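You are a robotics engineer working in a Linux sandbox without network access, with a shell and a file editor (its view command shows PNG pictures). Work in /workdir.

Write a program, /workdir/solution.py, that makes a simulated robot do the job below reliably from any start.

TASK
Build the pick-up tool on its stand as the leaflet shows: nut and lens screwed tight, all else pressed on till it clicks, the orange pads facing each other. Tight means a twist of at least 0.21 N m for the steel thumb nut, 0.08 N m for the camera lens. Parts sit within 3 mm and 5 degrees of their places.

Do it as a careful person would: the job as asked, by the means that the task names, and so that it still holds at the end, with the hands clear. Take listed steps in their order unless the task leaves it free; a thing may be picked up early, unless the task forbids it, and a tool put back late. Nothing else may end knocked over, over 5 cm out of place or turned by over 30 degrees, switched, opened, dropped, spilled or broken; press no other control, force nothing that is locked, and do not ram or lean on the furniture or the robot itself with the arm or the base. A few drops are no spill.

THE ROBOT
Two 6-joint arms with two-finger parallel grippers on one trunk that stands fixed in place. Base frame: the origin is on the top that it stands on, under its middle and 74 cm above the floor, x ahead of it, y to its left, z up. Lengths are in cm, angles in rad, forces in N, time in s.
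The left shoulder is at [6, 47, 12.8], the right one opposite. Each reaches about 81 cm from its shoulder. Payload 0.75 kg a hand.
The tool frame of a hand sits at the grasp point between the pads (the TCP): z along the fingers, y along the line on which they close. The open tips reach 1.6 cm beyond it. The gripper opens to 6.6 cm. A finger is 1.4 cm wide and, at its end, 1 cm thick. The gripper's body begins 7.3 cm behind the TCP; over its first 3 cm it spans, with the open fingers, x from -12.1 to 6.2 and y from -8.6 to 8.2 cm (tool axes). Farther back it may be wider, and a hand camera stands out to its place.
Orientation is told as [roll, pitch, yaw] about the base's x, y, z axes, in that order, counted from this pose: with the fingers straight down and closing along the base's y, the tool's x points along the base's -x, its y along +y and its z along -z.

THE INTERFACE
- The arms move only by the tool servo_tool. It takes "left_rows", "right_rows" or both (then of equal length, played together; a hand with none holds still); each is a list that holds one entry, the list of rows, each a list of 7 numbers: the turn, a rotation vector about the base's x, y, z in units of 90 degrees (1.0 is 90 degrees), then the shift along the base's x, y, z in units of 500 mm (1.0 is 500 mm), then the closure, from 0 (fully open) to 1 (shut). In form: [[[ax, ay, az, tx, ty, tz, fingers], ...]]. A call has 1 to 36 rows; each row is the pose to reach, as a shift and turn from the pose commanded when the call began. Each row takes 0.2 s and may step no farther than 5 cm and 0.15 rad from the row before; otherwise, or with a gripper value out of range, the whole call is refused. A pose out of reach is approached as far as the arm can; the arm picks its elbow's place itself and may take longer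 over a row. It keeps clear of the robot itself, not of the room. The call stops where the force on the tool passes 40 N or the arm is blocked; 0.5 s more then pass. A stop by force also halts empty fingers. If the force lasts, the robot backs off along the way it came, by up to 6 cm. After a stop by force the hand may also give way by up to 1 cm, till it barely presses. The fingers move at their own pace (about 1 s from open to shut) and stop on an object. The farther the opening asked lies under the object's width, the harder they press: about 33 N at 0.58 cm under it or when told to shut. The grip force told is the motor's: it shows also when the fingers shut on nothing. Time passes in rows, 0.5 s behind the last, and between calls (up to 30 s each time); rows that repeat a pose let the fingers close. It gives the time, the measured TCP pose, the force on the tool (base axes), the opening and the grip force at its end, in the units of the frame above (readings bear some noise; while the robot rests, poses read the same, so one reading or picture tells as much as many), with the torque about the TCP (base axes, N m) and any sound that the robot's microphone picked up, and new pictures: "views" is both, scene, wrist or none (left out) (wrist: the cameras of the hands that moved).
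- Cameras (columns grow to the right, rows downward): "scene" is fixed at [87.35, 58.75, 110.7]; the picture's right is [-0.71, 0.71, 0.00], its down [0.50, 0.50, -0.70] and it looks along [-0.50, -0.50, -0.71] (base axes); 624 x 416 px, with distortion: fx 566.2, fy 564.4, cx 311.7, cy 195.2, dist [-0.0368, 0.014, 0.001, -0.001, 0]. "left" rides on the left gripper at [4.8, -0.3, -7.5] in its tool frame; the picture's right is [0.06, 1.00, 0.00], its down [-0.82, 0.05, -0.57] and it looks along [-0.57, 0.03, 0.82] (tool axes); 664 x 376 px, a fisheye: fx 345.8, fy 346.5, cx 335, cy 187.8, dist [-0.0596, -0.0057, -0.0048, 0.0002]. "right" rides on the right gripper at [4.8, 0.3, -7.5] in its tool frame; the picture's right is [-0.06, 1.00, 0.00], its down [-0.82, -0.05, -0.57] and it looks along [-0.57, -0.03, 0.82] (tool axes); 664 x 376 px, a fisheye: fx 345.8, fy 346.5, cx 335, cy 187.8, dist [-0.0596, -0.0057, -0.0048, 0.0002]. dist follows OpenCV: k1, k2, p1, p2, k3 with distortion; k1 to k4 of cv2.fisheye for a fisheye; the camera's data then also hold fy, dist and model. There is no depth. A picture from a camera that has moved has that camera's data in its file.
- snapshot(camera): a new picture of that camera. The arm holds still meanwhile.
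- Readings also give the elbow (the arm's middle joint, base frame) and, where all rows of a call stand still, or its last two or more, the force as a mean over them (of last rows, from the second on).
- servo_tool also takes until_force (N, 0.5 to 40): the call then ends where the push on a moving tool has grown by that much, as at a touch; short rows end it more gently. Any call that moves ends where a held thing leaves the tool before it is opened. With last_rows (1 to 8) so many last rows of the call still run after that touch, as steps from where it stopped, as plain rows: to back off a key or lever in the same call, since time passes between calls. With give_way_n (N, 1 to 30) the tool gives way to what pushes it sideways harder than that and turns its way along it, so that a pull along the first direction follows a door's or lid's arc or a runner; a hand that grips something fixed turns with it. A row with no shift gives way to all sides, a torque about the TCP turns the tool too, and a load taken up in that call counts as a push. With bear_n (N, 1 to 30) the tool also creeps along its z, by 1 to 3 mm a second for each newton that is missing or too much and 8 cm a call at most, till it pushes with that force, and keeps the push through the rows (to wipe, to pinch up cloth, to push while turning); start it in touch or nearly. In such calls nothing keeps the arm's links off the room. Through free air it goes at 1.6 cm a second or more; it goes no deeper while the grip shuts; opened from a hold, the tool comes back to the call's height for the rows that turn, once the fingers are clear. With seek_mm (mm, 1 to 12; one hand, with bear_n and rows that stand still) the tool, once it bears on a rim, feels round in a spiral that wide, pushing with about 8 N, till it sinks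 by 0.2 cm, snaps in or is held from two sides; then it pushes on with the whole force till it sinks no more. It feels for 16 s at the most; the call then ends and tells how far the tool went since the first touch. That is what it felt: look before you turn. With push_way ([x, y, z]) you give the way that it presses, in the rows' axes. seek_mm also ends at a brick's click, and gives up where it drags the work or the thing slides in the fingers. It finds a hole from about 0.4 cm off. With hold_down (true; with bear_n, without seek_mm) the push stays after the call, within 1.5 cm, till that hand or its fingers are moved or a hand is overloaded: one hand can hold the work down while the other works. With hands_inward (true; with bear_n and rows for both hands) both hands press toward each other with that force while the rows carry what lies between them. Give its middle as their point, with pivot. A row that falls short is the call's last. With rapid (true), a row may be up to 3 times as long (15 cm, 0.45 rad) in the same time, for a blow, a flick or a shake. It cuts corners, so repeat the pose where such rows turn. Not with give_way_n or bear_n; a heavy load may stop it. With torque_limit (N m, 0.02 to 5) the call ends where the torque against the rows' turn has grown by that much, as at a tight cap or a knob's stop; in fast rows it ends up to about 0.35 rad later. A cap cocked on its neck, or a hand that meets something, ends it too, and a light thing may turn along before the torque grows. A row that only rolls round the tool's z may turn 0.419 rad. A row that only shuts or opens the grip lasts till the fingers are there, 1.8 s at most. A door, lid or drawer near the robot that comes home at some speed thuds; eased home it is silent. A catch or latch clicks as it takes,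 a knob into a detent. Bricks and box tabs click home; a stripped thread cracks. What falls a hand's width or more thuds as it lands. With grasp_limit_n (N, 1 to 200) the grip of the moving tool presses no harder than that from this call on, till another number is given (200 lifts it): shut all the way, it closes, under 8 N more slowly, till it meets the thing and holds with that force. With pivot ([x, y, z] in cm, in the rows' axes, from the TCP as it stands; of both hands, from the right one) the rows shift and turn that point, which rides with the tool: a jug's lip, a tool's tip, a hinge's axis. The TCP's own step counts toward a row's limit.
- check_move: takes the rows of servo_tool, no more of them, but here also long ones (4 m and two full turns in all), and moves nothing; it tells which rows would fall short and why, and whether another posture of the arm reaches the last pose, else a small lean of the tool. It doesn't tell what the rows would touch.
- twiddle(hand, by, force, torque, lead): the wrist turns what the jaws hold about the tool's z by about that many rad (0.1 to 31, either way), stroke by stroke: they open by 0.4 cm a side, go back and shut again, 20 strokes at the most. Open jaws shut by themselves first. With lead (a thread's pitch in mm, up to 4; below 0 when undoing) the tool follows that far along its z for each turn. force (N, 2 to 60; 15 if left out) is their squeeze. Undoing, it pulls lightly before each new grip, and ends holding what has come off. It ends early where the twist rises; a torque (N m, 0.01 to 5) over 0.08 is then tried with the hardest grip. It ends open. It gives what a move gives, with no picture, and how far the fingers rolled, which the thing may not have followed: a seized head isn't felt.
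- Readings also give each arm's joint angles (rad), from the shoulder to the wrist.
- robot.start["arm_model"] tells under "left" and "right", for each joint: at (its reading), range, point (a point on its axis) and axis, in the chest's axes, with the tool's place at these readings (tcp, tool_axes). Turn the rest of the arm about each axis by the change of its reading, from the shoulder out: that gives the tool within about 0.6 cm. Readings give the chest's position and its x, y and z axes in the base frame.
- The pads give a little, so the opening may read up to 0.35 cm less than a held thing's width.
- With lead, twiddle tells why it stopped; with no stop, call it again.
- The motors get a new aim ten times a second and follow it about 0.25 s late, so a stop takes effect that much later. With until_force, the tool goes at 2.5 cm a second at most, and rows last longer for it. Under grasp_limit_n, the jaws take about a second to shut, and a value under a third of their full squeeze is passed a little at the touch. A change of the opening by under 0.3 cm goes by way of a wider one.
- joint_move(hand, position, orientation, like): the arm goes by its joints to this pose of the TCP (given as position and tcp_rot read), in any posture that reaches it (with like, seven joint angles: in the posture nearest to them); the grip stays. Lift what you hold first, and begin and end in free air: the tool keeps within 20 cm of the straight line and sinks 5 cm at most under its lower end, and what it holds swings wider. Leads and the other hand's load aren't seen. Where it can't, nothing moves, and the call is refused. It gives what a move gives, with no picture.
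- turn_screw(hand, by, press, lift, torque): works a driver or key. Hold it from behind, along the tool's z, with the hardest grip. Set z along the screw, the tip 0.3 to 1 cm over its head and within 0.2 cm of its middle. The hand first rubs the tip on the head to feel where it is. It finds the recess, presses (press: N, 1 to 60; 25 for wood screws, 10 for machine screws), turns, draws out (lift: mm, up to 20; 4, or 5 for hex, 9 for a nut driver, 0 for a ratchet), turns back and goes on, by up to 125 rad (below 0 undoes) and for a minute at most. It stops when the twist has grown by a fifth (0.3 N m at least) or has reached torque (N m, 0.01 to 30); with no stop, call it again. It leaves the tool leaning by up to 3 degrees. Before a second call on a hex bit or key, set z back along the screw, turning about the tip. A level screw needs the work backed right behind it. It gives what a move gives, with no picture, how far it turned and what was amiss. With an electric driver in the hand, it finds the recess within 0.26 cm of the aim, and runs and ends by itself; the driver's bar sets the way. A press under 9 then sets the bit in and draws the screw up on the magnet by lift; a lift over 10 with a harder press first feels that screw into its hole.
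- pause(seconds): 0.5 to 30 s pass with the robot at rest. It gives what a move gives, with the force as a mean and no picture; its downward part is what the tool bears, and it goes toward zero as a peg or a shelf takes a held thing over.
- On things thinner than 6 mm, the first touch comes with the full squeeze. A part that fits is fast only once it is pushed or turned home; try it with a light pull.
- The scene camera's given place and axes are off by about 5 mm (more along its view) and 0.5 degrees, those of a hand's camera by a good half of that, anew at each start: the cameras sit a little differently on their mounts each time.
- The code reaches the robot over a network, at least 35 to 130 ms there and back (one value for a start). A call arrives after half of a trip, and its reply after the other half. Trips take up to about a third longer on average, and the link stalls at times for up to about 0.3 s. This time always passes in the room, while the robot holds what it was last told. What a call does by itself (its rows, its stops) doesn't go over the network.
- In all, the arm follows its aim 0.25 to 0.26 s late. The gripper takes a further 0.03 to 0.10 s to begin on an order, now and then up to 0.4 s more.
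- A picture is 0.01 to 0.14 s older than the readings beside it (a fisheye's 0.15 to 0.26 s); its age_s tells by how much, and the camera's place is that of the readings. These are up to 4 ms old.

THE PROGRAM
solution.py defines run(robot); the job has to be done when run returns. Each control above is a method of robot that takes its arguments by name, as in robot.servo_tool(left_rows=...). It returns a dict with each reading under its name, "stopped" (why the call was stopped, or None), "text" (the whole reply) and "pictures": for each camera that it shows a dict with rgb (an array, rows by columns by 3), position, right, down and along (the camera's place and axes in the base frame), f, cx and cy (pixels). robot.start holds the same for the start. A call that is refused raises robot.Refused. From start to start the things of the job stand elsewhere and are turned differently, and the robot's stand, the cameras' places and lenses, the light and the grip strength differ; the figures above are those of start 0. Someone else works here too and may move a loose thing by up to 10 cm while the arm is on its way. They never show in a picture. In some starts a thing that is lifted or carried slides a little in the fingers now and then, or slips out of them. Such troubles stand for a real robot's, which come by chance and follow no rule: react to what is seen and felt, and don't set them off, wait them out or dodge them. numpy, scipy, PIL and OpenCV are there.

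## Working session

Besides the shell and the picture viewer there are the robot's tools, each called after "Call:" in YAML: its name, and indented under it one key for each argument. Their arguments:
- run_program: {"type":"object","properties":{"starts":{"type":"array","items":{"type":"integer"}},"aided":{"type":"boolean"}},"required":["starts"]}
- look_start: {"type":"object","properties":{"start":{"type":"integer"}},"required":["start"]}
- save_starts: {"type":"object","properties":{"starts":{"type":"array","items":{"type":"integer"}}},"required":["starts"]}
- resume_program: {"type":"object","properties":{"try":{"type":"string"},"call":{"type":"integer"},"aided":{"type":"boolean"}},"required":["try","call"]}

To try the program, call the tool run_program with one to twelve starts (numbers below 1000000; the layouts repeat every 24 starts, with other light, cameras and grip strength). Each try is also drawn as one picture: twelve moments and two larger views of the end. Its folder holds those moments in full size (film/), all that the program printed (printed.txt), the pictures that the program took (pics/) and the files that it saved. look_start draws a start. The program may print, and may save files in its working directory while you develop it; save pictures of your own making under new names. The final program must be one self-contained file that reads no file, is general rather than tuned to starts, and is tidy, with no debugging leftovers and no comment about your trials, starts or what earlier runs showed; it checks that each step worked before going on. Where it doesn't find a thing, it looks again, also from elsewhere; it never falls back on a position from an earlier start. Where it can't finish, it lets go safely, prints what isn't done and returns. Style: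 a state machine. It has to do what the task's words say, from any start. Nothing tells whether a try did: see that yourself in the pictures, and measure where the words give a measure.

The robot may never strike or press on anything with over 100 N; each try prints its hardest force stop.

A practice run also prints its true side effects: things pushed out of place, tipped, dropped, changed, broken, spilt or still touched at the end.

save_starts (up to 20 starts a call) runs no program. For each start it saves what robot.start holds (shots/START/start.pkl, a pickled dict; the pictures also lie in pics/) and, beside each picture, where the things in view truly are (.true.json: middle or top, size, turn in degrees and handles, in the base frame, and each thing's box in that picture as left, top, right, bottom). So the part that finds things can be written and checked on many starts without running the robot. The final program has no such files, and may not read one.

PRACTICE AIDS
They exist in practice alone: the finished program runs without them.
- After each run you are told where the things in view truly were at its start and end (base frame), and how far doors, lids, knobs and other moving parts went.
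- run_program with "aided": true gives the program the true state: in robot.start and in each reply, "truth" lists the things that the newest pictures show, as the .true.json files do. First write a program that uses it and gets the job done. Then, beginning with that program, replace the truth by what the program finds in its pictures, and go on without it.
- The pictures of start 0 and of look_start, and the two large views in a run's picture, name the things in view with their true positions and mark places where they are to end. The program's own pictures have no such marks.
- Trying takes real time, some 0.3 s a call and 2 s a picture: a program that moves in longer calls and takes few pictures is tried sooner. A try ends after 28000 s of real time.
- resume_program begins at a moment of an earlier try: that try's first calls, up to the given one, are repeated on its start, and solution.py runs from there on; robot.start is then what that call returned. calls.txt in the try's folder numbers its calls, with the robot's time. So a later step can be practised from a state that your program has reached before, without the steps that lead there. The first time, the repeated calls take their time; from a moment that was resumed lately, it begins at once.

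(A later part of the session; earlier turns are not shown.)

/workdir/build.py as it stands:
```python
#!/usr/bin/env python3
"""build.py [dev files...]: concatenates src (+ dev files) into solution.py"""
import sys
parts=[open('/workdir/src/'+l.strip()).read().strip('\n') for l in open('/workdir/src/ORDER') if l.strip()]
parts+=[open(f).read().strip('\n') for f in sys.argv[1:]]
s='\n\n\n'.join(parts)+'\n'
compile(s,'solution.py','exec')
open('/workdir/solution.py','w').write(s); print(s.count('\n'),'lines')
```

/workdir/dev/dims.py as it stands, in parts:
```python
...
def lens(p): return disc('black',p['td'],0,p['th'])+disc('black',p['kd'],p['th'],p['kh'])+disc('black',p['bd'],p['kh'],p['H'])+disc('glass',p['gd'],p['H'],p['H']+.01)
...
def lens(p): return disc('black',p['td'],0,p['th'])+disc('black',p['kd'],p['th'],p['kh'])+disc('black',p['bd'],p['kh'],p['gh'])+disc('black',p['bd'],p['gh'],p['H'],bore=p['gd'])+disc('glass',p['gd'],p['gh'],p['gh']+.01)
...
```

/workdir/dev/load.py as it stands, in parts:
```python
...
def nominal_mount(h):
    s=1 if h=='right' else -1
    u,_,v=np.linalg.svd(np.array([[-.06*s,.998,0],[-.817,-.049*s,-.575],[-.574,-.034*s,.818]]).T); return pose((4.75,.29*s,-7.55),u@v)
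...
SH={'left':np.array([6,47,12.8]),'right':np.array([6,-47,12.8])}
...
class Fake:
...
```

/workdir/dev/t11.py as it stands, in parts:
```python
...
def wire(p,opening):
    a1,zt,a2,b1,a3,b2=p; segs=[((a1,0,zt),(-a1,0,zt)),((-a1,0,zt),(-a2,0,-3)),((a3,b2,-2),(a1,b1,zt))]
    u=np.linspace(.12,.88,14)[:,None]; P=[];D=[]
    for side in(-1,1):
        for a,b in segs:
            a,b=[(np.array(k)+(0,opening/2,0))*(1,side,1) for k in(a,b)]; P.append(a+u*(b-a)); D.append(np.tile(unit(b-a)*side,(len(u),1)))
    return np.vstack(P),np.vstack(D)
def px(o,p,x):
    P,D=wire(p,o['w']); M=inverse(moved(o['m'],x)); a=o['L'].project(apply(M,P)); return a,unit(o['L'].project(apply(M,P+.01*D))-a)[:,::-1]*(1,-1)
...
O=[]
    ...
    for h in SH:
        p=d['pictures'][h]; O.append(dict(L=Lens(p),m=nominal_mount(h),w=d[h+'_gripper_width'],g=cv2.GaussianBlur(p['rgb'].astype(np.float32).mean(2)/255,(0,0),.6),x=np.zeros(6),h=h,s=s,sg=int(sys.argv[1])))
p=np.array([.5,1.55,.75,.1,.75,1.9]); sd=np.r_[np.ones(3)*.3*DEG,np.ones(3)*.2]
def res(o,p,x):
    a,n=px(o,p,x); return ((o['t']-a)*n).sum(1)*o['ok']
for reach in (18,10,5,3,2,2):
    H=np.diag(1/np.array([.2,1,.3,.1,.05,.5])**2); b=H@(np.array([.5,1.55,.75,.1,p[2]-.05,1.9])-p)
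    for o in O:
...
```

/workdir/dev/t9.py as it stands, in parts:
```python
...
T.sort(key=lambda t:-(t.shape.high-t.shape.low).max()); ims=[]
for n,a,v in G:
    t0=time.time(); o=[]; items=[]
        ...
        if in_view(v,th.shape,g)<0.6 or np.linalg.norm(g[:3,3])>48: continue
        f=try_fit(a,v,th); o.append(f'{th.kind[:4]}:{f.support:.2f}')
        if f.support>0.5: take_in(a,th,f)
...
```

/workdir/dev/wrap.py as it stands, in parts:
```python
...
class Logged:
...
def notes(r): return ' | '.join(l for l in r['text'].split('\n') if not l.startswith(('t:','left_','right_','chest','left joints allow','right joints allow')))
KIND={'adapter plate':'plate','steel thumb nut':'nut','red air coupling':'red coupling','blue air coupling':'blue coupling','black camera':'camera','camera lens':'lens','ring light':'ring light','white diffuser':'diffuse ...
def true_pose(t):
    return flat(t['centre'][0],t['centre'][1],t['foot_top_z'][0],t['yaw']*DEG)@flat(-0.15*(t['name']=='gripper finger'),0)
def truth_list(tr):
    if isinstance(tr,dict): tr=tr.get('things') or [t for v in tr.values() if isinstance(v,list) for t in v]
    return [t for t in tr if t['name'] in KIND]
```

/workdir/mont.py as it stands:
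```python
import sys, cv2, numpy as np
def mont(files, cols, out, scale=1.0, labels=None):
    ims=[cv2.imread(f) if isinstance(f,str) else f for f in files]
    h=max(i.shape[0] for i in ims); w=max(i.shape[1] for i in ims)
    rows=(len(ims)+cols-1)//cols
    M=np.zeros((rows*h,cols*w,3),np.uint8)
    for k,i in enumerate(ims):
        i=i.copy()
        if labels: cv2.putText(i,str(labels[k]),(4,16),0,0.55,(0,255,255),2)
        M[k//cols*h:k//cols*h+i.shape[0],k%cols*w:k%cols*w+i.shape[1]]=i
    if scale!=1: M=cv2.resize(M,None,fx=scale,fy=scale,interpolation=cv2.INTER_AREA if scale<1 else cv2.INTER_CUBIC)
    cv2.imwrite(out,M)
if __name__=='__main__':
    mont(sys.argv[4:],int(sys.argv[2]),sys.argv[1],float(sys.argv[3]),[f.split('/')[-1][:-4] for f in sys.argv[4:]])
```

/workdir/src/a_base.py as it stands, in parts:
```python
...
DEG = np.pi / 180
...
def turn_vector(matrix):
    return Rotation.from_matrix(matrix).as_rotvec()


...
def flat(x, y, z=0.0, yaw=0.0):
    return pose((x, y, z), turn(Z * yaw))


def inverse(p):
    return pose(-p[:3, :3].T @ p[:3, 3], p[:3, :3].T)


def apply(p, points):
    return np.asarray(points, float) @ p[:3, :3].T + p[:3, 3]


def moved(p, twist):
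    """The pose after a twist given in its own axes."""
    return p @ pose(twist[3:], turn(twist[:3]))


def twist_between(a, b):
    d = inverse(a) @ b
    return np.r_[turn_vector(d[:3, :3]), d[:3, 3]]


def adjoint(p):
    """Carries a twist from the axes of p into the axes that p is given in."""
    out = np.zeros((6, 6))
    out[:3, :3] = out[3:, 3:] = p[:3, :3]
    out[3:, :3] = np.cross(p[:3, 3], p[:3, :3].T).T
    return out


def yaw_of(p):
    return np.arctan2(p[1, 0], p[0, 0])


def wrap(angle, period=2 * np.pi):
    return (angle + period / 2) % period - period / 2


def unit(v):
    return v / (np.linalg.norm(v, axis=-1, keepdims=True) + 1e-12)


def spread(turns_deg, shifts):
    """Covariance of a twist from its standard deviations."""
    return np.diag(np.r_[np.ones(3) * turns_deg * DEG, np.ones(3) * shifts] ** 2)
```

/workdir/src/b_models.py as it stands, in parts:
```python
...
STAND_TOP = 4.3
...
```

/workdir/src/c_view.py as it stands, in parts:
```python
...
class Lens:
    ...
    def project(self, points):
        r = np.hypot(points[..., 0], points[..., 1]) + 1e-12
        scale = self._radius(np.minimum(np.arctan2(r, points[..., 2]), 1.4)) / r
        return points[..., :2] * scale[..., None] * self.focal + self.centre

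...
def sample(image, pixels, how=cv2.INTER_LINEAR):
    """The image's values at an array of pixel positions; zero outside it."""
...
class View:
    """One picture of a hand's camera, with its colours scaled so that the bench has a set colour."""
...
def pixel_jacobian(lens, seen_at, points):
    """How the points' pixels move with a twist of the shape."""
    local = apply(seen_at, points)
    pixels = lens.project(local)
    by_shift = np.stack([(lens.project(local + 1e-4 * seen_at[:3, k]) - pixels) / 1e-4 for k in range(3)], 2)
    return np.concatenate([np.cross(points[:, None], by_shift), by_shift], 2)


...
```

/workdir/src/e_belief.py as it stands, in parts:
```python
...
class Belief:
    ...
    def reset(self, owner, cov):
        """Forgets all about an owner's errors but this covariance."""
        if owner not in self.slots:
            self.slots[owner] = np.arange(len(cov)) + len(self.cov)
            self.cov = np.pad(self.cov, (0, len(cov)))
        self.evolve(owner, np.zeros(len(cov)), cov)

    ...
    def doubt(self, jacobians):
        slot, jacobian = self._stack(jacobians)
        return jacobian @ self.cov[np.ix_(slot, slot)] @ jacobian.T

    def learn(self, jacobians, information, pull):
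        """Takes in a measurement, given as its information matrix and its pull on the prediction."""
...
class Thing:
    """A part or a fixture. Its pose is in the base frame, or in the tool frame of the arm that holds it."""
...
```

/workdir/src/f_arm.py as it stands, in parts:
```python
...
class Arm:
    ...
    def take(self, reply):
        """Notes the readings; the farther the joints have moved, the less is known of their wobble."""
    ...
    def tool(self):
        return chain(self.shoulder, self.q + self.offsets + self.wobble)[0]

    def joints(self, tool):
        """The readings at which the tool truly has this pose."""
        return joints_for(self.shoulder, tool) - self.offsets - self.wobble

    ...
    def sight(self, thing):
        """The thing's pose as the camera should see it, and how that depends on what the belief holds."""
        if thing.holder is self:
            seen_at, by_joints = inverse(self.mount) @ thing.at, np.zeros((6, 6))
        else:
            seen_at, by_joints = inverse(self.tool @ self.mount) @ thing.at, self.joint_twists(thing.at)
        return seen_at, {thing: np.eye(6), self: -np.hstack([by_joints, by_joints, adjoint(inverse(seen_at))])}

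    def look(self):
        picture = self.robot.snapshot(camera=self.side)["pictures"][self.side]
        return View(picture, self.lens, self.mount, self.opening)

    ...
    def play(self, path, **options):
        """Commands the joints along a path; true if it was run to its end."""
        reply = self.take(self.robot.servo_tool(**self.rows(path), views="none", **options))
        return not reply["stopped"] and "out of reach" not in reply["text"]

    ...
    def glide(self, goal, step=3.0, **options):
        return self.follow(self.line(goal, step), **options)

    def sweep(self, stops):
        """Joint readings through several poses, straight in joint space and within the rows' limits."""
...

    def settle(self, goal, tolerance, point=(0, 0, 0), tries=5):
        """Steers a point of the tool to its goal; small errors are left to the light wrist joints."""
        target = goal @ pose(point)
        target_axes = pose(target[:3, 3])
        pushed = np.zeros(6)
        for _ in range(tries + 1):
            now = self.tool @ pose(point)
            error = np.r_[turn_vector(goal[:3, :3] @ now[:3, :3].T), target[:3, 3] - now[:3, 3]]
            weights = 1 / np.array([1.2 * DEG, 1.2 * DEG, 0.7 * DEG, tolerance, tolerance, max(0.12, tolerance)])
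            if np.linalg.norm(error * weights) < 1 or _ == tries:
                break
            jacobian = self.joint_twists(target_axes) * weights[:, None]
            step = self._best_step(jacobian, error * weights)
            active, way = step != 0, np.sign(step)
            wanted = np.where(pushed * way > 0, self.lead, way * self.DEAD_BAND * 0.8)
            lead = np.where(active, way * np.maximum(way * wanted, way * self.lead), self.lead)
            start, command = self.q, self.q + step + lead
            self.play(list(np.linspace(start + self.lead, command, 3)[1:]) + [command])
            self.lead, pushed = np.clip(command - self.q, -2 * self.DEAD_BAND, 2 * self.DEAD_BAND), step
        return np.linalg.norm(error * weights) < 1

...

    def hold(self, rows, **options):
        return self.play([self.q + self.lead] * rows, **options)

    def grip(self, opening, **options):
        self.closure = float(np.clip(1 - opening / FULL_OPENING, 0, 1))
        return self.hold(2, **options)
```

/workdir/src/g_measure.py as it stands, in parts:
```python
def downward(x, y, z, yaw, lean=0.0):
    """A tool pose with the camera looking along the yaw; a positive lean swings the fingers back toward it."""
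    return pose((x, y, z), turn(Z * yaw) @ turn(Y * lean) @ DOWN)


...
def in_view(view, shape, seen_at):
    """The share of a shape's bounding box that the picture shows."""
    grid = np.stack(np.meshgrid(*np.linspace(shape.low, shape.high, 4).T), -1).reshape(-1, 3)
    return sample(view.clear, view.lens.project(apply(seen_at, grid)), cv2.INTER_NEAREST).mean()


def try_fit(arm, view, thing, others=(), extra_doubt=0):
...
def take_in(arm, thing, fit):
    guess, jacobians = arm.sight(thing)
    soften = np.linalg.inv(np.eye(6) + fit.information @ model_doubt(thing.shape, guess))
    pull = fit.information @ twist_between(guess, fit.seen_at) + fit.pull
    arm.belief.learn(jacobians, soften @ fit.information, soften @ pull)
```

```bash
cd /workdir/dev; python3 - <<'E'
s=open('t11.py').read()
s=s.replace("a1,zt,a2,b1,a3,b2=p; segs=[((a1,0,zt),(-a1,0,zt)),((-a1,0,zt),(-a2,0,-3)),((a3,b2,-2),(a1,b1,zt))]","a1,zt,a2,a0,a3,b2=p; segs=[((a1,0,zt),(-a0,0,zt)),((-a0,0,zt),(-a2,0,-3)),((a3,b2,-2),(a1,.06,zt))]")
s=s.replace("p=np.array([.5,1.55,.75,.1,.75,1.9])","p=np.array([.55,1.55,1.1,.4,1.35,1.5])").replace("np.array([.2,1,.3,.1,.05,.5])","np.array([.5,1,.5,.5,.5,.5])").replace("np.array([.5,1.55,.75,.1,p[2]-.05,1.9])","np.array([.55,1.55,1.1,.4,1.35,1.5])")
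s=s.replace("p['rgb'].astype(np.float32).mean(2)/255,(0,0),.6)","np.minimum(p['rgb'].astype(np.float32).mean(2)/255,.45),(0,0),.6),rgb=p['rgb']").replace("(18,10,5,3,2,2)","(20,12,8,5,3,2,2,2)").replace(">.06",">.03")
s+='''
ims=[]
for o in O[:6]:
    im=cv2.resize(np.ascontiguousarray(o['rgb'][80:300,60:600,::-1]),None,fx=1.5,fy=1.5)
    for u in px(o,p,o['x'])[0]: cv2.circle(im,tuple(int(k) for k in (u-(60,80)+.5)*1.5),1,(0,0,255),-1)
    ims.append(im)
mont(ims[:4],2,'/workdir/v/a.png')
'''
open('t11.py','w').write(s)
E
python3 t11.py -1
```

```text
20 [0.94 1.5  0.85 0.07 1.77 1.03] [0.03 0.03 0.03 0.03 0.04 0.07] 0.7857142857142857
12 [0.91 1.5  0.86 0.09 1.76 1.02] [0.03 0.03 0.03 0.03 0.03 0.05] 0.8690476190476191
8 [0.9  1.5  0.86 0.09 1.73 1.13] [0.03 0.03 0.03 0.03 0.03 0.05] 0.9880952380952381
5 [0.89 1.51 0.87 0.1  1.74 1.06] [0.03 0.03 0.03 0.03 0.03 0.05] 0.9761904761904762
3 [0.91 1.5  0.86 0.09 1.74 1.1 ] [0.03 0.03 0.03 0.03 0.03 0.05] 0.9880952380952381
2 [0.91 1.5  0.86 0.09 1.75 1.08] [0.03 0.03 0.03 0.03 0.03 0.05] 0.9880952380952381
2 [0.91 1.5  0.86 0.09 1.75 1.08] [0.03 0.03 0.03 0.03 0.03 0.05] 0.9761904761904762
2 [0.91 1.5  0.86 0.09 1.75 1.08] [0.03 0.03 0.03 0.03 0.03 0.05] 0.9761904761904762
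[1.   1.   0.99 0.96 0.98 0.94 0.93 1.   0.96 0.9  0.96 0.98 0.96 0.99 0.98 1.   0.99 0.98 0.96 1.   0.94 0.95 1.   1.   1.   0.87 1.   1.   0.98 0.98 1.   0.96 0.95
 0.98 0.98 0.99 0.93 0.98 0.98 0.96 1.   0.85 0.99 0.99 0.94 1.   1.   0.98]
left 24 [ 0.23 -0.04  0.05 -0.49  0.53  0.32] [0.28 0.3  0.26 1.88 1.27 3.05] [0.85 0.55 0.5  5.05 2.17 5.83]
right 24 [-0.35  0.07 -0.1   0.36 -0.44 -0.38] [0.32 0.33 0.29 1.92 1.02 2.94] [1.02 0.89 0.75 3.68 2.46 6.32]
[('left', array([1.23, 0.51, 2.86])), ('right', array([-1.47, -1.94, -1.16]))]
```

View /workdir/v/a.png

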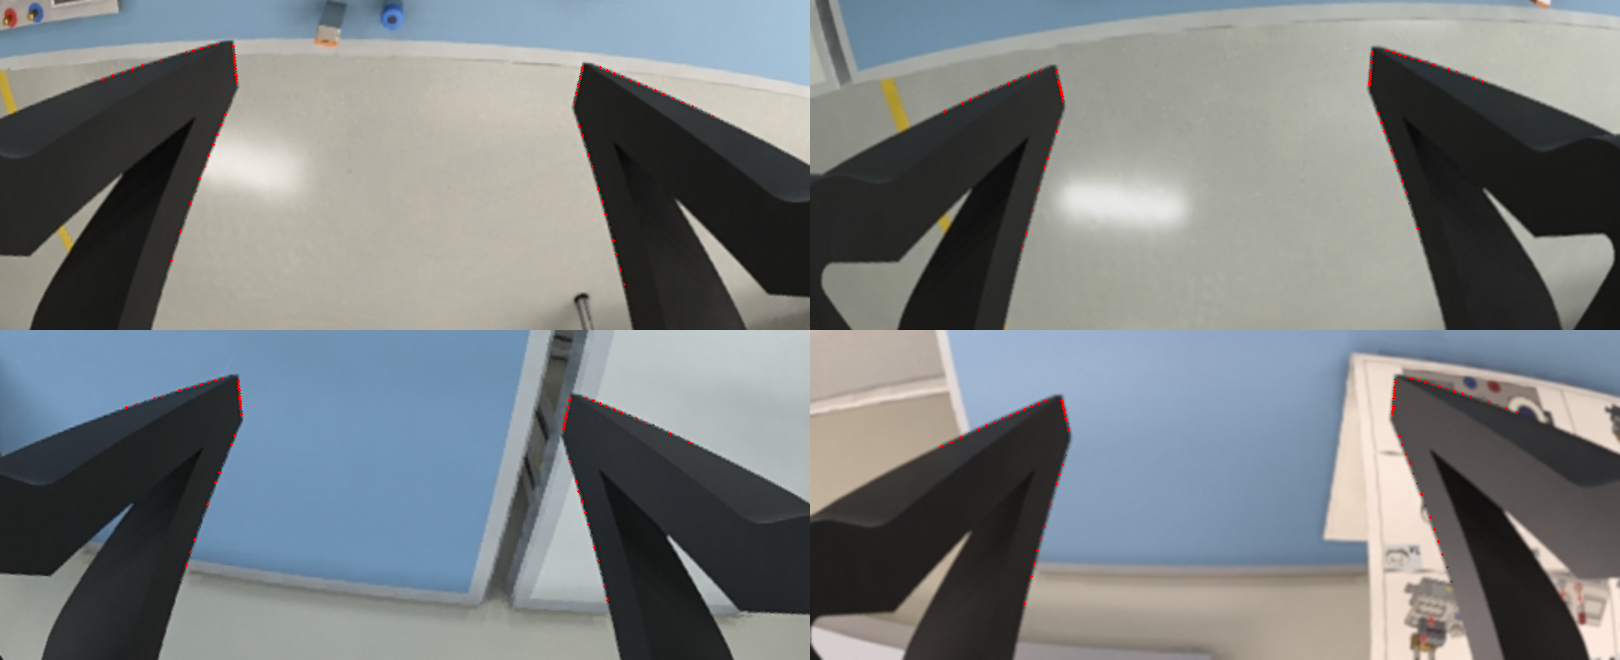

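```bash
cd /workdir
cat >> src/g_measure.py <<'E'


FINGER_EDGES = np.array([[(0.91, 0, 1.5), (-0.09, 0, 1.5)], [(-0.09, 0, 1.5), (-0.86, 0, -3.0)],
                         [(1.75, 1.08, -2.0), (0.91, 0.06, 1.5)]])


def sight_fingers(arm, view):
    """Finds how the camera sits on the hand from the outline of the open fingers; true if it matched."""
    ends = np.vstack([FINGER_EDGES + (0, arm.opening / 2, 0), (FINGER_EDGES + (0, arm.opening / 2, 0))[:, ::-1] * (1, -1, 1)])
    share = np.linspace(0.12, 0.88, 14)[:, None, None]
    points = (ends[:, 0] + share * (ends[:, 1] - ends[:, 0])).reshape(-1, 3)
    along = np.tile(ends[:, 1] - ends[:, 0], (len(share), 1))
    dark = cv2.GaussianBlur(np.minimum(view.image.mean(2), 105), (0, 0), 0.6)
    seen_at = guess = inverse(arm.mount)
    jacobians = {arm: np.hstack([np.zeros((6, 12)), -adjoint(arm.mount)])}
    prior = np.linalg.inv(4 * arm.belief.doubt(jacobians))
    for reach in (24, 16, 10, 6, 4, 2, 2):
        pixels = arm.lens.project(apply(seen_at, points))
        normals = unit(arm.lens.project(apply(seen_at, points + 0.01 * along)) - pixels)[:, ::-1] * (1, -1)
        offsets = np.arange(-reach, reach + 0.1, 0.25)
        at = pixels[:, None] + normals[:, None] * offsets[:, None]
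        step = sample(dark, at - 0.7 * normals[:, None]) - sample(dark, at + 0.7 * normals[:, None])
        miss, sharp = offsets[step.argmax(1)], step.max(1) > 7
        jacobian = np.einsum("nk,nkj->nj", normals, pixel_jacobian(arm.lens, seen_at, points))
        scaled = jacobian.T * sharp / (1 + (miss / (0.4 * reach)) ** 2)
        information = scaled @ jacobian
        seen_at = moved(seen_at, np.linalg.solve(information + prior, scaled @ miss + prior @ twist_between(seen_at, guess)))
    if np.mean(sharp & (np.abs(miss) < 0.8)) < 0.8:
        return False
    information = np.linalg.solve(np.eye(6) + information @ spread(0.6, 0.04), information)
    arm.belief.learn(jacobians, information, information @ twist_between(guess, seen_at))
    return True
E
cd dev; cat > t12.py <<'E'
from load import *
for s in range(24):
    d=pickle.load(open(f'../shots/{s}/start.pkl','rb')); B=Belief(); o=[]
    for h in SH:
        a=Arm(Fake(d),h,B); ok=sight_fingers(a,View(d['pictures'][h],a.lens,a.mount,a.opening)); o.append((ok,twist_between(nominal_mount(h),a.mount)[3:]*10))
    if s<4 or not(o[0][0] and o[1][0]): print(s,o)
E
python3 t12.py; sed -i "s/^for n,a,v in G:/for a in arms.values(): sight_fingers(a,View(a.robot.start['pictures'][a.side],a.lens,a.mount,a.opening))\nfor n,a,v in G:/" t9.py; python3 t9.py | tail -18
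```

```text
0 [(True, array([1.31, 0.08, 5.51])), (True, array([ 1.34,  1.38, -5.22]))]
1 [(True, array([2.07, 0.8 , 0.03])), (True, array([-1.35,  0.47,  0.23]))]
2 [(True, array([1.23, 0.61, 3.1 ])), (True, array([-1.78, -2.87, -1.33]))]
3 [(True, array([-1.24,  0.09, -0.89])), (True, array([-1.73,  0.85,  2.31]))]
[-1.1   0.22 -0.53  1.21 -1.24 -6.1 ] [0.17 0.21 0.27 0.12 0.18 0.35] [-0.23  0.15  0.02  1.3   0.4   3.2 ] [0.11 0.18 0.23 0.43 0.41 0.39] tool z sd 0.09529900968994091
[-0.84 -0.12 -0.02  0.55  1.55  0.05] [0.17 0.21 0.26 0.12 0.16 0.35] [ 0.24 -0.    0.07 -1.75 -2.62 -1.3 ] [0.1  0.17 0.23 0.42 0.4  0.4 ] tool z sd 0.09277555052846059
stand [1.35 0.39] [0.92 1.01]
plate [1.46 0.97] [0.99 1.14]
rest [-4.63 -0.94] [0.95 1.16]
vacuum block [-0.63 -2.  ] [0.98 1.03]
ring light [ 2.67 -0.11] [0.95 1.13]
diffuser [ 1.61 -1.21] [1.07 0.94]
gripper body [-2.7   0.91] [1.18 1.01]
camera [ 2.88 -3.5 ] [1.27 1.21]
finger [-5.57 -3.48] [1.31 1.48]
finger [-3.42 -0.12] [0.93 1.08]
lens [-0.31 -2.31] [1.15 1.05]
nut [-0.33 -3.34] [1.1  1.07]
red coupling [-1.66 -3.38] [1.07 1.12]
blue coupling [ 2.   -1.72] [1.11 1.  ]
cup [-5.12 -1.53] [1.15 1.39]
cup [-5.12 -5.08] [1.46 1.77]
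```

```bash
cd /workdir; python3 - <<'E'
s=open('src/f_arm.py').read()
a=s.index('    def settle('); b=s.index('    def hold(')
s=s[:a]+'''    def nudge(self, goal, rows=3, holds=1, **options):
        """A short, slow move by the difference between a pose and the present one."""
        step = self.joints(goal) - self.q
        lead = np.clip(self.lead + np.sign(step) * np.minimum(2 * np.abs(step), 0.8 * self.DEAD_BAND),
                       -self.DEAD_BAND, self.DEAD_BAND)
        path = list(np.linspace(self.q + self.lead, self.q + step + lead, rows + 1)[1:])
        done = self.play(path + path[-1:] * holds, **options)
        self.lead = lead
        return done

'''+s[b:]
open('src/f_arm.py','w').write(s)
s=open('src/b_shape.py').read()
s+='''
    def distance(self, points):
        """How far each point is from the shape, taken as solid and as reaching down to the bench."""
        dx, dy = np.abs(points[:, :1] - self.x), np.abs(points[:, 1:2] - self.y)
        ex, ey = dx - self.a, dy - self.b
        beside = np.where(self.round, np.hypot(dx, dy) - self.a,
                          np.hypot(np.maximum(ex, 0), np.maximum(ey, 0)) + np.minimum(np.maximum(ex, ey), 0))
        above = points[:, 2:] - self.z1
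        return (np.hypot(np.maximum(beside, 0), np.maximum(above, 0)) + np.minimum(np.maximum(beside, above), 0)).min(1)
'''
open('src/b_shape.py','w').write(s)
E
cat > dev/x3.py <<'E'
import json,glob
# kind: tip height, width, place (x,y,z), entry depth
SPEC={'plate':(1.0,3.8),'nut':(.6,2.75),'blue coupling':(.9,1.39),'red coupling':(.9,1.39),'vacuum block':(.9,1.8),'gripper body':(1.8,2.6),'camera':(2.2,4),'lens':(.8,3.87),'cup':(.5,1.82),'finger':(2.2,1.38),'ring light':(.25,5.78),'diffuser':(.25,5.77)}
class Dev:
    def __init__(s,robot,state=None):
        s.robot=robot
        if state:
            s.__dict__.update(state); 
            for a in s.arms.values(): a.robot=robot; a.take(robot.start)
            s.robot=robot; return
        s.B=Belief(); s.arms={h:Arm(robot,h,s.B) for h in('left','right')}; s.T=[]; s.done=[]
        for a in s.arms.values(): print('fingers',sight_fingers(a,View(robot.start['pictures'][a.side],a.lens,a.mount,a.opening)))
        th={}
        for c in ['scene','left','right']:
            for t in json.load(open(f'/workdir/shots/2/pics/000_{c}.true.json'))['things']: th[(t['name'],tuple(t['centre']))]=t
        s.T=[Thing(KIND[t['name']],true_pose(t)) for t in th.values() if t['name'] in KIND]+[Thing('stand',flat(12.45,-6.05,0,-np.pi/2))]
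        for t in s.T: s.B.reset(t,spread([.01,.01,2],[1,1,.003]))
        s.T.sort(key=lambda t:-(t.shape.high-t.shape.low).max())
    def dump(s):
        for a in s.arms.values(): a.robot=None
        pickle.dump({k:v for k,v in s.__dict__.items() if k!='robot'},open(f'state{s.robot.n}.pkl','wb')); print('== saved at call',s.robot.n,'time',round(time.time()-s.robot.t0))
        for a in s.arms.values(): a.robot=s.robot
    def get(s,kind,k=0): return [t for t in s.T if t.kind==kind][k]
    def see(s,a,far=45,show=None):
        v=a.look(); o=[]
        for th in sorted(s.T,key=lambda t:t.holder is None):
            if th.holder not in(None,a): continue
            g=a.sight(th)[0]
            if in_view(v,th.shape,g)<(0.05 if th.holder or th.kind=='plate' else 0.3) or np.linalg.norm(g[:3,3])>far: continue
            near=[t for t in s.T if t.holder is a or (t.holder is None and th.holder is None and np.linalg.norm((t.at-th.at)[:2,3])<12)]
            f=try_fit(a,v,th,near); o.append(f'{th.kind[:4]}:{f.support:.2f}')
            if f.support>0.45 and f.count>8: take_in(a,th,f)
        print('  see',s.robot.n,' '.join(o))
        if show and s.robot.truth: print('  truth',[(t['name'],t['centre'],t['yaw'],t['tilt'],t['foot_top_z']) for t in truth_list(s.robot.truth) if KIND[t['name']] in show])
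    def park(s,a): s.travel(a,downward(28,a.sign*40,22,0))
    def travel(s,a,goal,h=18):
        up=a.tool; stops=[]
        if up[2,3]<h-1: up[2,3]=h; stops.append(up)
        over=goal.copy(); over[2,3]=max(h,goal[2,3]); stops.append(over)
        if goal[2,3]<h: stops.append(goal)
        if not a.run(a.sweep(stops)): print('TRAVEL SHORT',notes(a.reply))
    def survey(s):
        s.park(s.arms['right'])
        for a in s.arms.values():
            for x,y,z,yaw,lean in [(14,22,22,-80,0),(33,20,22,-165,0),(24,11,18,-125,10)]:
                s.travel(a,downward(x,a.sign*y,z,a.sign*yaw*DEG,lean*DEG)); s.see(a)
            s.park(a)
    def pick(s,a,th,yaw,lean=0):
        tip,w=SPEC[th.kind]
        def goal(dz=0): return downward(*th.at[:2,3],th.at[2,3]+tip+1.5+dz,yaw(th) if callable(yaw) else yaw,lean)
        a.closure=0; s.travel(a,goal(th.shape.high[2]-tip+4)); s.see(a,30)
        a.closure=max(0,1-(w+1.6)/6.6); a.glide(goal(th.shape.high[2]-tip+.6),1.0,holds=2); s.see(a,20)
        a.nudge(goal(th.shape.high[2]-tip+.2)); a.glide(goal(.3),.5); a.nudge(goal(),2)
        print('  grasp error',twist_between(goal(),a.tool)[3:]*10,'force',a.force)
        a.grip(0); a.hold(2); print('  width',a.opening,a.reply[a.side+'_grasp_force'],notes(a.reply))
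        th.at=inverse(a.tool)@th.at; th.at[1,3]=0; th.holder=a
        s.B.reset(th,adjoint(inverse(th.at))@spread([.7,1.5,1],[.12,.05,.12])@adjoint(inverse(th.at)).T)
        up=a.tool; up[2,3]+=4; a.glide(up,1.0,holds=2); was=th.at; s.see(a,11,[th.kind]); print('  in hand',twist_between(was,th.at)*[57,57,57,10,10,10],'w',a.opening)
    def where(s,a,th,target):
        d=inverse(target)@a.tool@th.at; return np.r_[d[:3,3]*10,np.degrees([np.arctan2(d[0,2],d[2,2]),np.arctan2(d[1,2],d[2,2]),yaw_of(d)])]
    def align(s,a,th,base,place,entry,tool_yaw,period=None,off=(0,0)):
        def target():
            t=base.at@place
            cur=yaw_of(downward(0,0,0,tool_yaw)@th.at)
            d=wrap(cur-yaw_of(t)); 
            return t@flat(0,0,0,d if period is None else round(d/period)*period)
        def goal(dz): return flat(*off,dz)@target()@inverse(th.at)
        s.travel(a,goal(entry+3),19); s.see(a,25)
        a.glide(goal(entry+1.2),.6,holds=2); s.see(a,20); print('  at',s.where(a,th,target()))
        for dz in (.7,.4,.2):
            a.nudge(goal(entry+dz)); print('  at',s.where(a,th,target()),'F',a.force)
        s.see(a,20,[th.kind,base.kind]); print('  at',s.where(a,th,target()))
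        return target
    def report(s,tag,a,th,target):
        print(f'  {tag} #{s.robot.n} t={a.reply["t"]}',s.where(a,th,target()),'F',a.force,'T',a.reply[a.side+'_torque'],'w',a.opening,notes(a.reply))
    def release(s,a,th,target):
        th.at=a.tool@th.at; th.holder=None; s.B.reset(th,spread(1,.15))
        a.grip(a.opening+1.2); up=a.tool; up[2,3]+=5; a.glide(up,1.0,holds=2); s.see(a,20,[th.kind])
        d=inverse(target())@th.at; print('  seated at',d[:3,3]*10,turn_vector(d[:3,:3])/DEG)
E
cat > dev/x3a.py <<'E'
def run(robot):
    robot=Logged(robot); s=Dev(robot); s.survey(); s.dump()
    a=s.arms['left']; th=s.get('plate'); st=s.get('stand')
    s.travel(a,downward(13,-2,14,-70*DEG)); s.see(a); s.travel(a,downward(12,-5,12,-90*DEG),12); s.see(a)
    s.pick(a,th,lambda t:yaw_of(t.at)); s.dump()
    tg=s.align(a,th,st,flat(0,0,STAND_TOP),3.66,-90*DEG,2*np.pi); s.dump()
    a.hold(2,bear_n=8); s.report('bear8',a,th,tg)
    for i in range(3): a.hold(5,bear_n=12); s.report('bear12',a,th,tg)
    s.see(a,20,['plate']); s.report('seen',a,th,tg); s.dump()
E
./build.py dev/wrap.py dev/x3.py dev/x3a.py
```

```text
858 lines
```

Call:
run_program:
  starts: [2]
  aided: true

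```text
start 2: the program crashed; ended at 36 s after 15 calls; force stops 0; side effects: none; picture: runs/010_start2/film.png
truly, at the start (base frame, cm): adapter plate middle [4.2, 18.1, 1.2], turned -98.0 degrees; steel thumb nut middle [34.8, -1.5, 1.0], turned 118.0 degrees; red air coupling middle [36.9, -11.4, 1.3], turned 116.0 degrees; blue air coupling middle [27.9, 16.1, 1.3], turned 130.0 degrees; black camera middle [41.3, 19.1, 2.5], turned -55.0 degrees; camera lens middle [27.8, 5.3, 1.8], turned -47.0 degrees; ring light middle [16.6, 23.7, 0.8], turned -102.0 degrees; white diffuser middle [19.2, 13.9, 0.6], turned -22.0 degrees; gripper body middle [1.0, -15.8, 2.0], turned 166.0 degrees; vacuum block middle [24.9, -1.9, 3.1], turned 93.0 degrees; gripper finger middle [25.2, -39.0, 2.2], turned 92.0 degrees; suction cup middle [9.3, -34.0, 1.0], turned -90.0 degrees; gripper finger middle [12.2, -22.7, 2.2], turned -109.0 degrees; suction cup middle [36.0, -40.1, 1.0], turned 149.0 degrees; leaflet middle [50.8, -7.9, 13.3], turned -88.0 degrees; finger rest middle [14.2, -31.0, 0.7], turned -90.0 degrees
truly, at the end (base frame, cm): adapter plate middle [4.2, 18.1, 1.2], turned -98.0 degrees; steel thumb nut middle [34.8, -1.5, 1.0], turned 118.0 degrees; red air coupling middle [36.9, -11.4, 1.3], turned 116.0 degrees; blue air coupling middle [27.9, 16.1, 1.3], turned 130.0 degrees; black camera middle [41.3, 19.1, 2.5], turned -55.0 degrees; camera lens middle [27.8, 5.3, 1.8], turned -47.0 degrees; ring light middle [16.6, 23.7, 0.8], turned -102.0 degrees; white diffuser middle [19.2, 13.9, 0.6], turned -22.0 degrees; gripper body middle [1.0, -15.8, 2.0], turned 166.0 degrees; vacuum block middle [24.9, -1.9, 3.1], turned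 93.0 degrees; gripper finger middle [25.2, -39.0, 2.2], turned 92.0 degrees; suction cup middle [9.3, -34.0, 1.0], turned -90.0 degrees; gripper finger middle [12.2, -22.7, 2.2], turned -109.0 degrees; suction cup middle [36.0, -40.1, 1.0], turned 149.0 degrees; finger rest middle [14.2, -31.0, 0.7], turned -90.0 degrees; leaflet middle [50.8, -7.9, 13.3], turned -88.0 degrees
fingers True
fingers True
  see 3 stan:0.61 plat:0.78 vacu:0.71 ring:0.58 diff:0.72 came:0.41 lens:0.57
  see 5 plat:0.68 ring:0.55 diff:0.67 lens:0.34 nut:0.73 red :0.79 blue:0.75
  see 7 stan:0.59 plat:0.62 vacu:0.75 ring:0.59 diff:0.82 lens:0.38 nut:0.31 blue:0.71
  see 10 stan:0.63 vacu:0.67 grip:0.65 fing:0.70
  see 12 stan:0.59 rest:0.37 fing:0.75 fing:0.72 lens:0.32 nut:0.72 red :0.87
  see 14 stan:0.61 vacu:0.76 diff:0.67 fing:0.77 nut:0.83 red :0.84 cup:0.76
Traceback (most recent call last):
  File "solution.py", line 851, in run
    robot=Logged(robot); s=Dev(robot); s.survey(); s.dump()
                                                   ~~~~~~^^
  File "solution.py", line 789, in dump
    pickle.dump({k:v for k,v in s.__dict__.items() if k!='robot'},open(f'state{s.robot.n}.pkl','wb')); print('== saved at call',s.robot.n,'time',round(time.time()-s.robot.t0))
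    ~~~~~~~~~~~^^^^^^^^^^^^^^^^^^^^^^^^^^^^^^^^^^^^^^^^^^^^^^^^^^^^^^^^^^^^^^^^^^^^^^^^^^^^^^^^^^^^^^
_pickle.PicklingError: Can't pickle <class '<run_path>.Belief'>: import of module '<run_path>' failed
```

```bash
cd /workdir; cat >> dev/wrap.py <<'E'
def register():
    import types
    m=types.ModuleType('<run_path>'); m.__dict__.update(globals()); sys.modules['<run_path>']=m
def load_state(run,n):
    import glob
    register(); return pickle.load(open(glob.glob(f'/workdir/runs/{run}*/state{n}.pkl')[0],'rb'))
E
sed -i 's/        for a in s.arms.values(): a.robot=None/        register()\n        for a in s.arms.values(): a.robot=None/' dev/x3.py; ./build.py dev/wrap.py dev/x3.py dev/x3a.py
```

```text
865 lines
```

Call:
run_program:
  starts: [2]
  aided: true

```text
start 2: the program ran to its end; ended at 74 s after 43 calls; force stops 0; side effects: tool plate is still touched; picture: runs/011_start2/film.png
truly, at the start (base frame, cm): adapter plate middle [4.2, 18.1, 1.2], turned -98.0 degrees; steel thumb nut middle [34.8, -1.5, 1.0], turned 118.0 degrees; red air coupling middle [36.9, -11.4, 1.3], turned 116.0 degrees; blue air coupling middle [27.9, 16.1, 1.3], turned 130.0 degrees; black camera middle [41.3, 19.1, 2.5], turned -55.0 degrees; camera lens middle [27.8, 5.3, 1.8], turned -47.0 degrees; ring light middle [16.6, 23.7, 0.8], turned -102.0 degrees; white diffuser middle [19.2, 13.9, 0.6], turned -22.0 degrees; gripper body middle [1.0, -15.8, 2.0], turned 166.0 degrees; vacuum block middle [24.9, -1.9, 3.1], turned 93.0 degrees; gripper finger middle [25.2, -39.0, 2.2], turned 92.0 degrees; suction cup middle [9.3, -34.0, 1.0], turned -90.0 degrees; gripper finger middle [12.2, -22.7, 2.2], turned -109.0 degrees; suction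 cup middle [36.0, -40.1, 1.0], turned 149.0 degrees; leaflet middle [50.8, -7.9, 13.3], turned -88.0 degrees; finger rest middle [14.2, -31.0, 0.7], turned -90.0 degrees
truly, at the end (base frame, cm): adapter plate middle [12.6, -6.0, 6.0], turned -90.0 degrees; steel thumb nut middle [34.8, -1.5, 1.0], turned 118.0 degrees; red air coupling middle [36.9, -11.4, 1.3], turned 116.0 degrees; blue air coupling middle [27.9, 16.1, 1.3], turned 130.0 degrees; black camera middle [41.3, 19.1, 2.5], turned -55.0 degrees; camera lens middle [27.8, 5.3, 1.8], turned -47.0 degrees; ring light middle [16.6, 23.7, 0.8], turned -102.0 degrees; white diffuser middle [19.2, 13.9, 0.6], turned -22.0 degrees; gripper body middle [1.0, -15.8, 2.0], turned 166.0 degrees; vacuum block middle [24.9, -1.9, 3.1], turned 93.0 degrees; gripper finger middle [25.2, -39.0, 2.2], turned 92.0 degrees; suction cup middle [9.3, -34.0, 1.0], turned -90.0 degrees; gripper finger middle [12.2, -22.7, 2.2], turned -109.0 degrees; suction cup middle [36.0, -40.1, 1.0], turned 149.0 degrees; finger rest middle [14.2, -31.0, 0.7], turned -90.0 degrees; leaflet middle [50.8, -7.9, 13.3], turned -88.0 degrees
fingers True
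fingers True
  see 3 stan:0.61 plat:0.77 vacu:0.72 ring:0.58 diff:0.71 came:0.40 lens:0.59
  see 5 plat:0.68 ring:0.55 diff:0.69 lens:0.33 nut:0.72 red :0.75 blue:0.77
  see 7 stan:0.59 plat:0.62 vacu:0.75 ring:0.58 diff:0.83 lens:0.38 nut:0.36 blue:0.68
  see 10 stan:0.63 vacu:0.63 grip:0.66 fing:0.70 nut:0.60
  see 12 stan:0.59 rest:0.35 fing:0.75 fing:0.69 lens:0.36 nut:0.75 red :0.87
  see 14 stan:0.60 vacu:0.76 diff:0.68 fing:0.75 nut:0.84 red :0.85 cup:0.63
== saved at call 15 time 45
  see 17 stan:0.65 rest:0.49 vacu:0.53 fing:0.58 lens:0.56 nut:0.15 cup:0.14
  see 19 stan:0.70 rest:0.46 vacu:0.70 fing:0.59 nut:0.51 red :0.46 cup:0.12
  see 21 plat:0.74 ring:0.68 diff:0.67 blue:0.72
  see 23 plat:0.72
  grasp error [-1.55  1.94 -7.44] force [ 3.5  6.8 37.9]
  width 3.76 32.4 
  see 30 plat:0.68
  truth [('adapter plate', [4.3, 18.3, 4.7], -98.0, 1, [3.4, 6.0])]
  in hand [ 0.11 -0.35 -0.02  0.6   0.16 -0.13] w 3.76
== saved at call 30 time 81
  see 32 plat:0.67 stan:0.00 vacu:0.70
  see 34 plat:0.66 stan:0.00
  at [-1.49  2.82 48.24  0.02 -0.54  0.04]
  at [-0.17 -0.28 47.6  -0.3   0.18  0.04] F [ 1.6 -9.8 -3.2]
  at [ 0.85 -0.63 42.53 -0.51 -0.2  -0.22] F [ 1.7 -4.8 -0.1]
  at [-2.62 -1.88 36.47  0.62  0.2   0.03] F [-1.4 19.2 -4.6]
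  see 38 plat:0.66 stan:0.00
  truth [('adapter plate', [12.5, -5.8, 9.1], -90.0, 1, [7.8, 10.5])]
  at [-2.62 -1.87 36.46  0.62  0.2   0.03]
== saved at call 38 time 102
  bear8 #39 t=68.9 [-0.73 -0.82 32.19  0.21  0.07  0.06] F [ 1.1 -1.1 -0.2] T [0.03, 0.02, -0.11] w 3.76 
  bear12 #40 t=70.5 [-0.69 -0.78  7.73  0.09 -0.02  0.15] F [ 1.8 -2.9  0.5] T [0.1, -0.01, -0.11] w 3.76 
  bear12 #41 t=72.0 [-0.64 -0.51  4.87 -0.44 -0.19  0.06] F [ 0.4 -6.7 11.8] T [0.27, -0.39, -0.02] w 3.76 
  bear12 #42 t=73.6 [-0.64 -0.51  4.87 -0.44 -0.19  0.18] F [ 1.  -3.7  9.9] T [0.2, -0.37, 0.04] w 3.76 
  see 43 plat:0.64 stan:0.46 vacu:0.76
  truth [('adapter plate', [12.6, -6.0, 6.0], -90.0, 0, [4.7, 7.2])]
  seen #43 t=73.6 [ 0.24 -0.64  5.83 -0.67 -0.01  0.43] F [ 1.  -3.7  9.9] T [0.2, -0.37, 0.04] w 3.76 
== saved at call 43 time 111
```

```bash
cd /workdir
cat > dev/x2.py <<'E'
def run(robot):
    robot=Logged(robot); B=Belief(); arms=[Arm(robot,s,B) for s in('left','right')]
    a=arms[0]; np.set_printoptions(precision=1,suppress=True,linewidth=200,formatter={'float':lambda x:f'{x:3.0f}'})
    a.run(a.sweep([downward(13,3,16,-1.4)]))
    def raw(rows): a.take(robot.servo_tool(left_rows=[[[*(np.array(r[:3])/1000/(np.pi/2)),*(np.array(r[3:])/500),0] for r in rows]],views='none'))
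    raw([[0,0,0,0,0,-k] for k in range(1,10)]); raw([[0]*6]*5); z=a.tool[2,3]
    for i in range(15): raw([[0,0,0,0,0,-.2]])
    print('15 x 0.2',(a.tool[2,3]-z)*10); z=a.tool[2,3]
    for i in range(15): raw([[0,0,0,0,0,-.3]])
    print('15 x 0.3',(a.tool[2,3]-z)*10)
    a.lead=np.zeros(6)
    for j,st in [(3,2),(4,2),(5,2),(2,3),(1,4),(0,2)]:
        out=[]
        for s in [1]*7+[-1]*11+[0]:
            q=a.q; d=np.eye(6)[j]*st*1e-3*(s if s else 4); a.play([a.q+d]); out.append((a.q-q)*1000)
        print('joint',j+1,'step',st); print(np.array(out).T)
E
./build.py dev/wrap.py dev/x2.py
```

```text
790 lines
```

Call:
run_program:
  starts: [2]

```text
start 2: the program ran to its end; ended at 118 s after 147 calls; force stops 1, the hardest at 42 N; side effects: none; picture: runs/012_start2/film.png
truly, at the start (base frame, cm): adapter plate middle [4.2, 18.1, 1.2], turned -98.0 degrees; steel thumb nut middle [34.8, -1.5, 1.0], turned 118.0 degrees; red air coupling middle [36.9, -11.4, 1.3], turned 116.0 degrees; blue air coupling middle [27.9, 16.1, 1.3], turned 130.0 degrees; black camera middle [41.3, 19.1, 2.5], turned -55.0 degrees; camera lens middle [27.8, 5.3, 1.8], turned -47.0 degrees; ring light middle [16.6, 23.7, 0.8], turned -102.0 degrees; white diffuser middle [19.2, 13.9, 0.6], turned -22.0 degrees; gripper body middle [1.0, -15.8, 2.0], turned 166.0 degrees; vacuum block middle [24.9, -1.9, 3.1], turned 93.0 degrees; gripper finger middle [25.2, -39.0, 2.2], turned 92.0 degrees; suction cup middle [9.3, -34.0, 1.0], turned -90.0 degrees; gripper finger middle [12.2, -22.7, 2.2], turned -109.0 degrees; suction cup middle [36.0, -40.1, 1.0], turned 149.0 degrees; leaflet middle [50.8, -7.9, 13.3], turned -88.0 degrees; finger rest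 middle [14.2, -31.0, 0.7], turned -90.0 degrees
truly, at the end (base frame, cm): adapter plate middle [4.2, 18.1, 1.2], turned -98.0 degrees; steel thumb nut middle [34.8, -1.5, 1.0], turned 118.0 degrees; red air coupling middle [36.9, -11.4, 1.3], turned 116.0 degrees; blue air coupling middle [27.9, 16.1, 1.3], turned 130.0 degrees; black camera middle [41.3, 19.1, 2.5], turned -55.0 degrees; camera lens middle [27.8, 5.3, 1.8], turned -47.0 degrees; ring light middle [16.6, 23.7, 0.8], turned -102.0 degrees; white diffuser middle [19.2, 13.9, 0.6], turned -22.0 degrees; gripper body middle [1.0, -15.8, 2.0], turned 166.0 degrees; vacuum block middle [24.9, -1.9, 3.1], turned 93.0 degrees; gripper finger middle [25.2, -39.0, 2.2], turned 92.0 degrees; suction cup middle [9.3, -34.0, 1.0], turned -90.0 degrees; gripper finger middle [12.2, -22.7, 2.2], turned -109.0 degrees; suction cup middle [36.0, -40.1, 1.0], turned 149.0 degrees; leaflet middle [50.8, -7.9, 13.3], turned -88.0 degrees; finger rest middle [14.2, -31.0, 0.7], turned -90.0 degrees
  0   1  -2  -0   0  -0  -1  -0   2   0   1   0]]
joint 5 step 2
[[ -1   0   0  -0   0  -0   0   0   0  -0  -0   1  -0  -0  -0   0   0   0   0]
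 [  1   0  -0   0   0   0  -0  -0  -0  -0   0   1  -1  -0   1   0  -1   0  -1]
 [ -1   0  -0  -1  -0  -0   1  -0   0  -1  -1  -2   2   0  -1  -1   0  -1   2]
 [  2   0  -0   1  -0   0  -1  -0  -0   0   1  -2   0   1   0  -0  -0  -0   0]
 [  1   0   0   7   2   0   2   0  -0   1  -4   0  -2  -3  -0   0  -3   0  -3]
 [ -0   0   0  -0   0  -0   1   0   0  -0  -1  -0  -0   1  -0   0  -3   0   1]]
joint 6 step 2
[[  0   1   0   0  -1   3  -0   0   0  -1   0  -1   0   0   0   1   0   0  -1]
 [  1  -1  -0   0   0   1  -1   0   0   0  -0   0   0   0   0  -2   1   0   0]
 [ -1   1   0  -0  -0  -1   2  -1   0  -0  -0  -0   0   0   0   2  -2  -0  -0]
 [ -0  -2  -0  -0   3  -3   0  -0   0   4  -0   2   0   0   0  -5  -1  -0   7]
 [ -1   3   0   0   2  -0  -3   0   0  -0   1   1   0   0  -0  -3   4   2  -2]
 [  0   2   0   0  -2  11   1   0   0  -3   0  -3   0   0  -0  -5   0  -1  -1]]
joint 3 step 3
[[ -0   1  -1   0   0   0  -1   0  -1   0  -0   0  -0   0  -0   1  -0  -0  -1]
 [  0  -1   1  -0  -0  -1   0   1  -0   1  -1   1  -2   2  -1   0   0   0   0]
 [ -0   4   3  -0   1   6   0  -1  -0  -1   1  -2   0  -8   1  -1  -1  -2   0]
 [  0  -1   1  -3  -0   0  -1  -1   1   1   0  -1   1  -0   1  -1   0  -2  -0]
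 [  0  -9   1   7  -0  -6   3   4   4  -6  -2   5  -2   8  -8   3   0  -2  -5]
 [ -0   0  -2   2   0   1  -1   1   1  -0  -0   0  -1   0  -3   1  -0  -2   0]]
joint 2 step 4
[[  0   0   1   0   0  -0   1   0   0   0  -0   0  -0   1  -0   0   0  -0  -0]
 [  0   0   2   3   5   1   3  -0   0  -0   0  -1  -0   0   0  -0  -7  -3  -1]
 [  1   0  -0  -0  -0  -0   0   1  -1  -1  -0   0  -0  -0  -1  -1   1  -1   2]
 [  0   0   3   0  -0   0   0  -0  -0  -0   0  -0  -2   2   1  -0   0   0   0]
 [ -3   0   8  -3   2  -1   0  -1   2   4   0   1   0   0  -0   1  -7   2  -6]
 [  0   0   1   0   0  -0  -1   0   1   0  -0   0   0   0  -0   0   0  -0  -0]]
joint 1 step 2
[[  0   0   1   0   1   1   4  -0  -0  -1   0  -0  -0  -1  -0  -0  -1   1  -1]
 [  0   0   1   1  -1  -0   0  -1   0  -0   0  -1  -0   0   0  -1  -0   0   0]
 [  0   0  -1  -1   1   0  -1   1  -1   0   0   1   1  -1  -0   1  -0   0   1]
 [  0   0  -5  -0   0  -0  -2   0   2   3   0   0  -2   5  -3  -1   0  -2   0]
 [  0   0   5   3  -1  -0   1  -2   1  -4   0  -1  -1   1   1   4  -2  -1  -3]
 [  0   0   2  -2   5   1   0  -0  -0  -1   0  -0  -1  -3   0   2  -1   1  -1]]
```

```bash
cd /workdir
sed -i 's/    a.run(a.sweep(\[downward(13,3,16,-1.4)\]))/    arms[1].run(arms[1].sweep([downward(28,-40,24,0)])); a.run(a.sweep([downward(13,3,16,-1.4)]))/; s/print(np.array(out).T)/print(np.array(out).T[[1,2,3,4,5] if j else [0,3,4,5]])/' dev/x2.py; ./build.py dev/wrap.py dev/x2.py
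```

```text
790 lines
```

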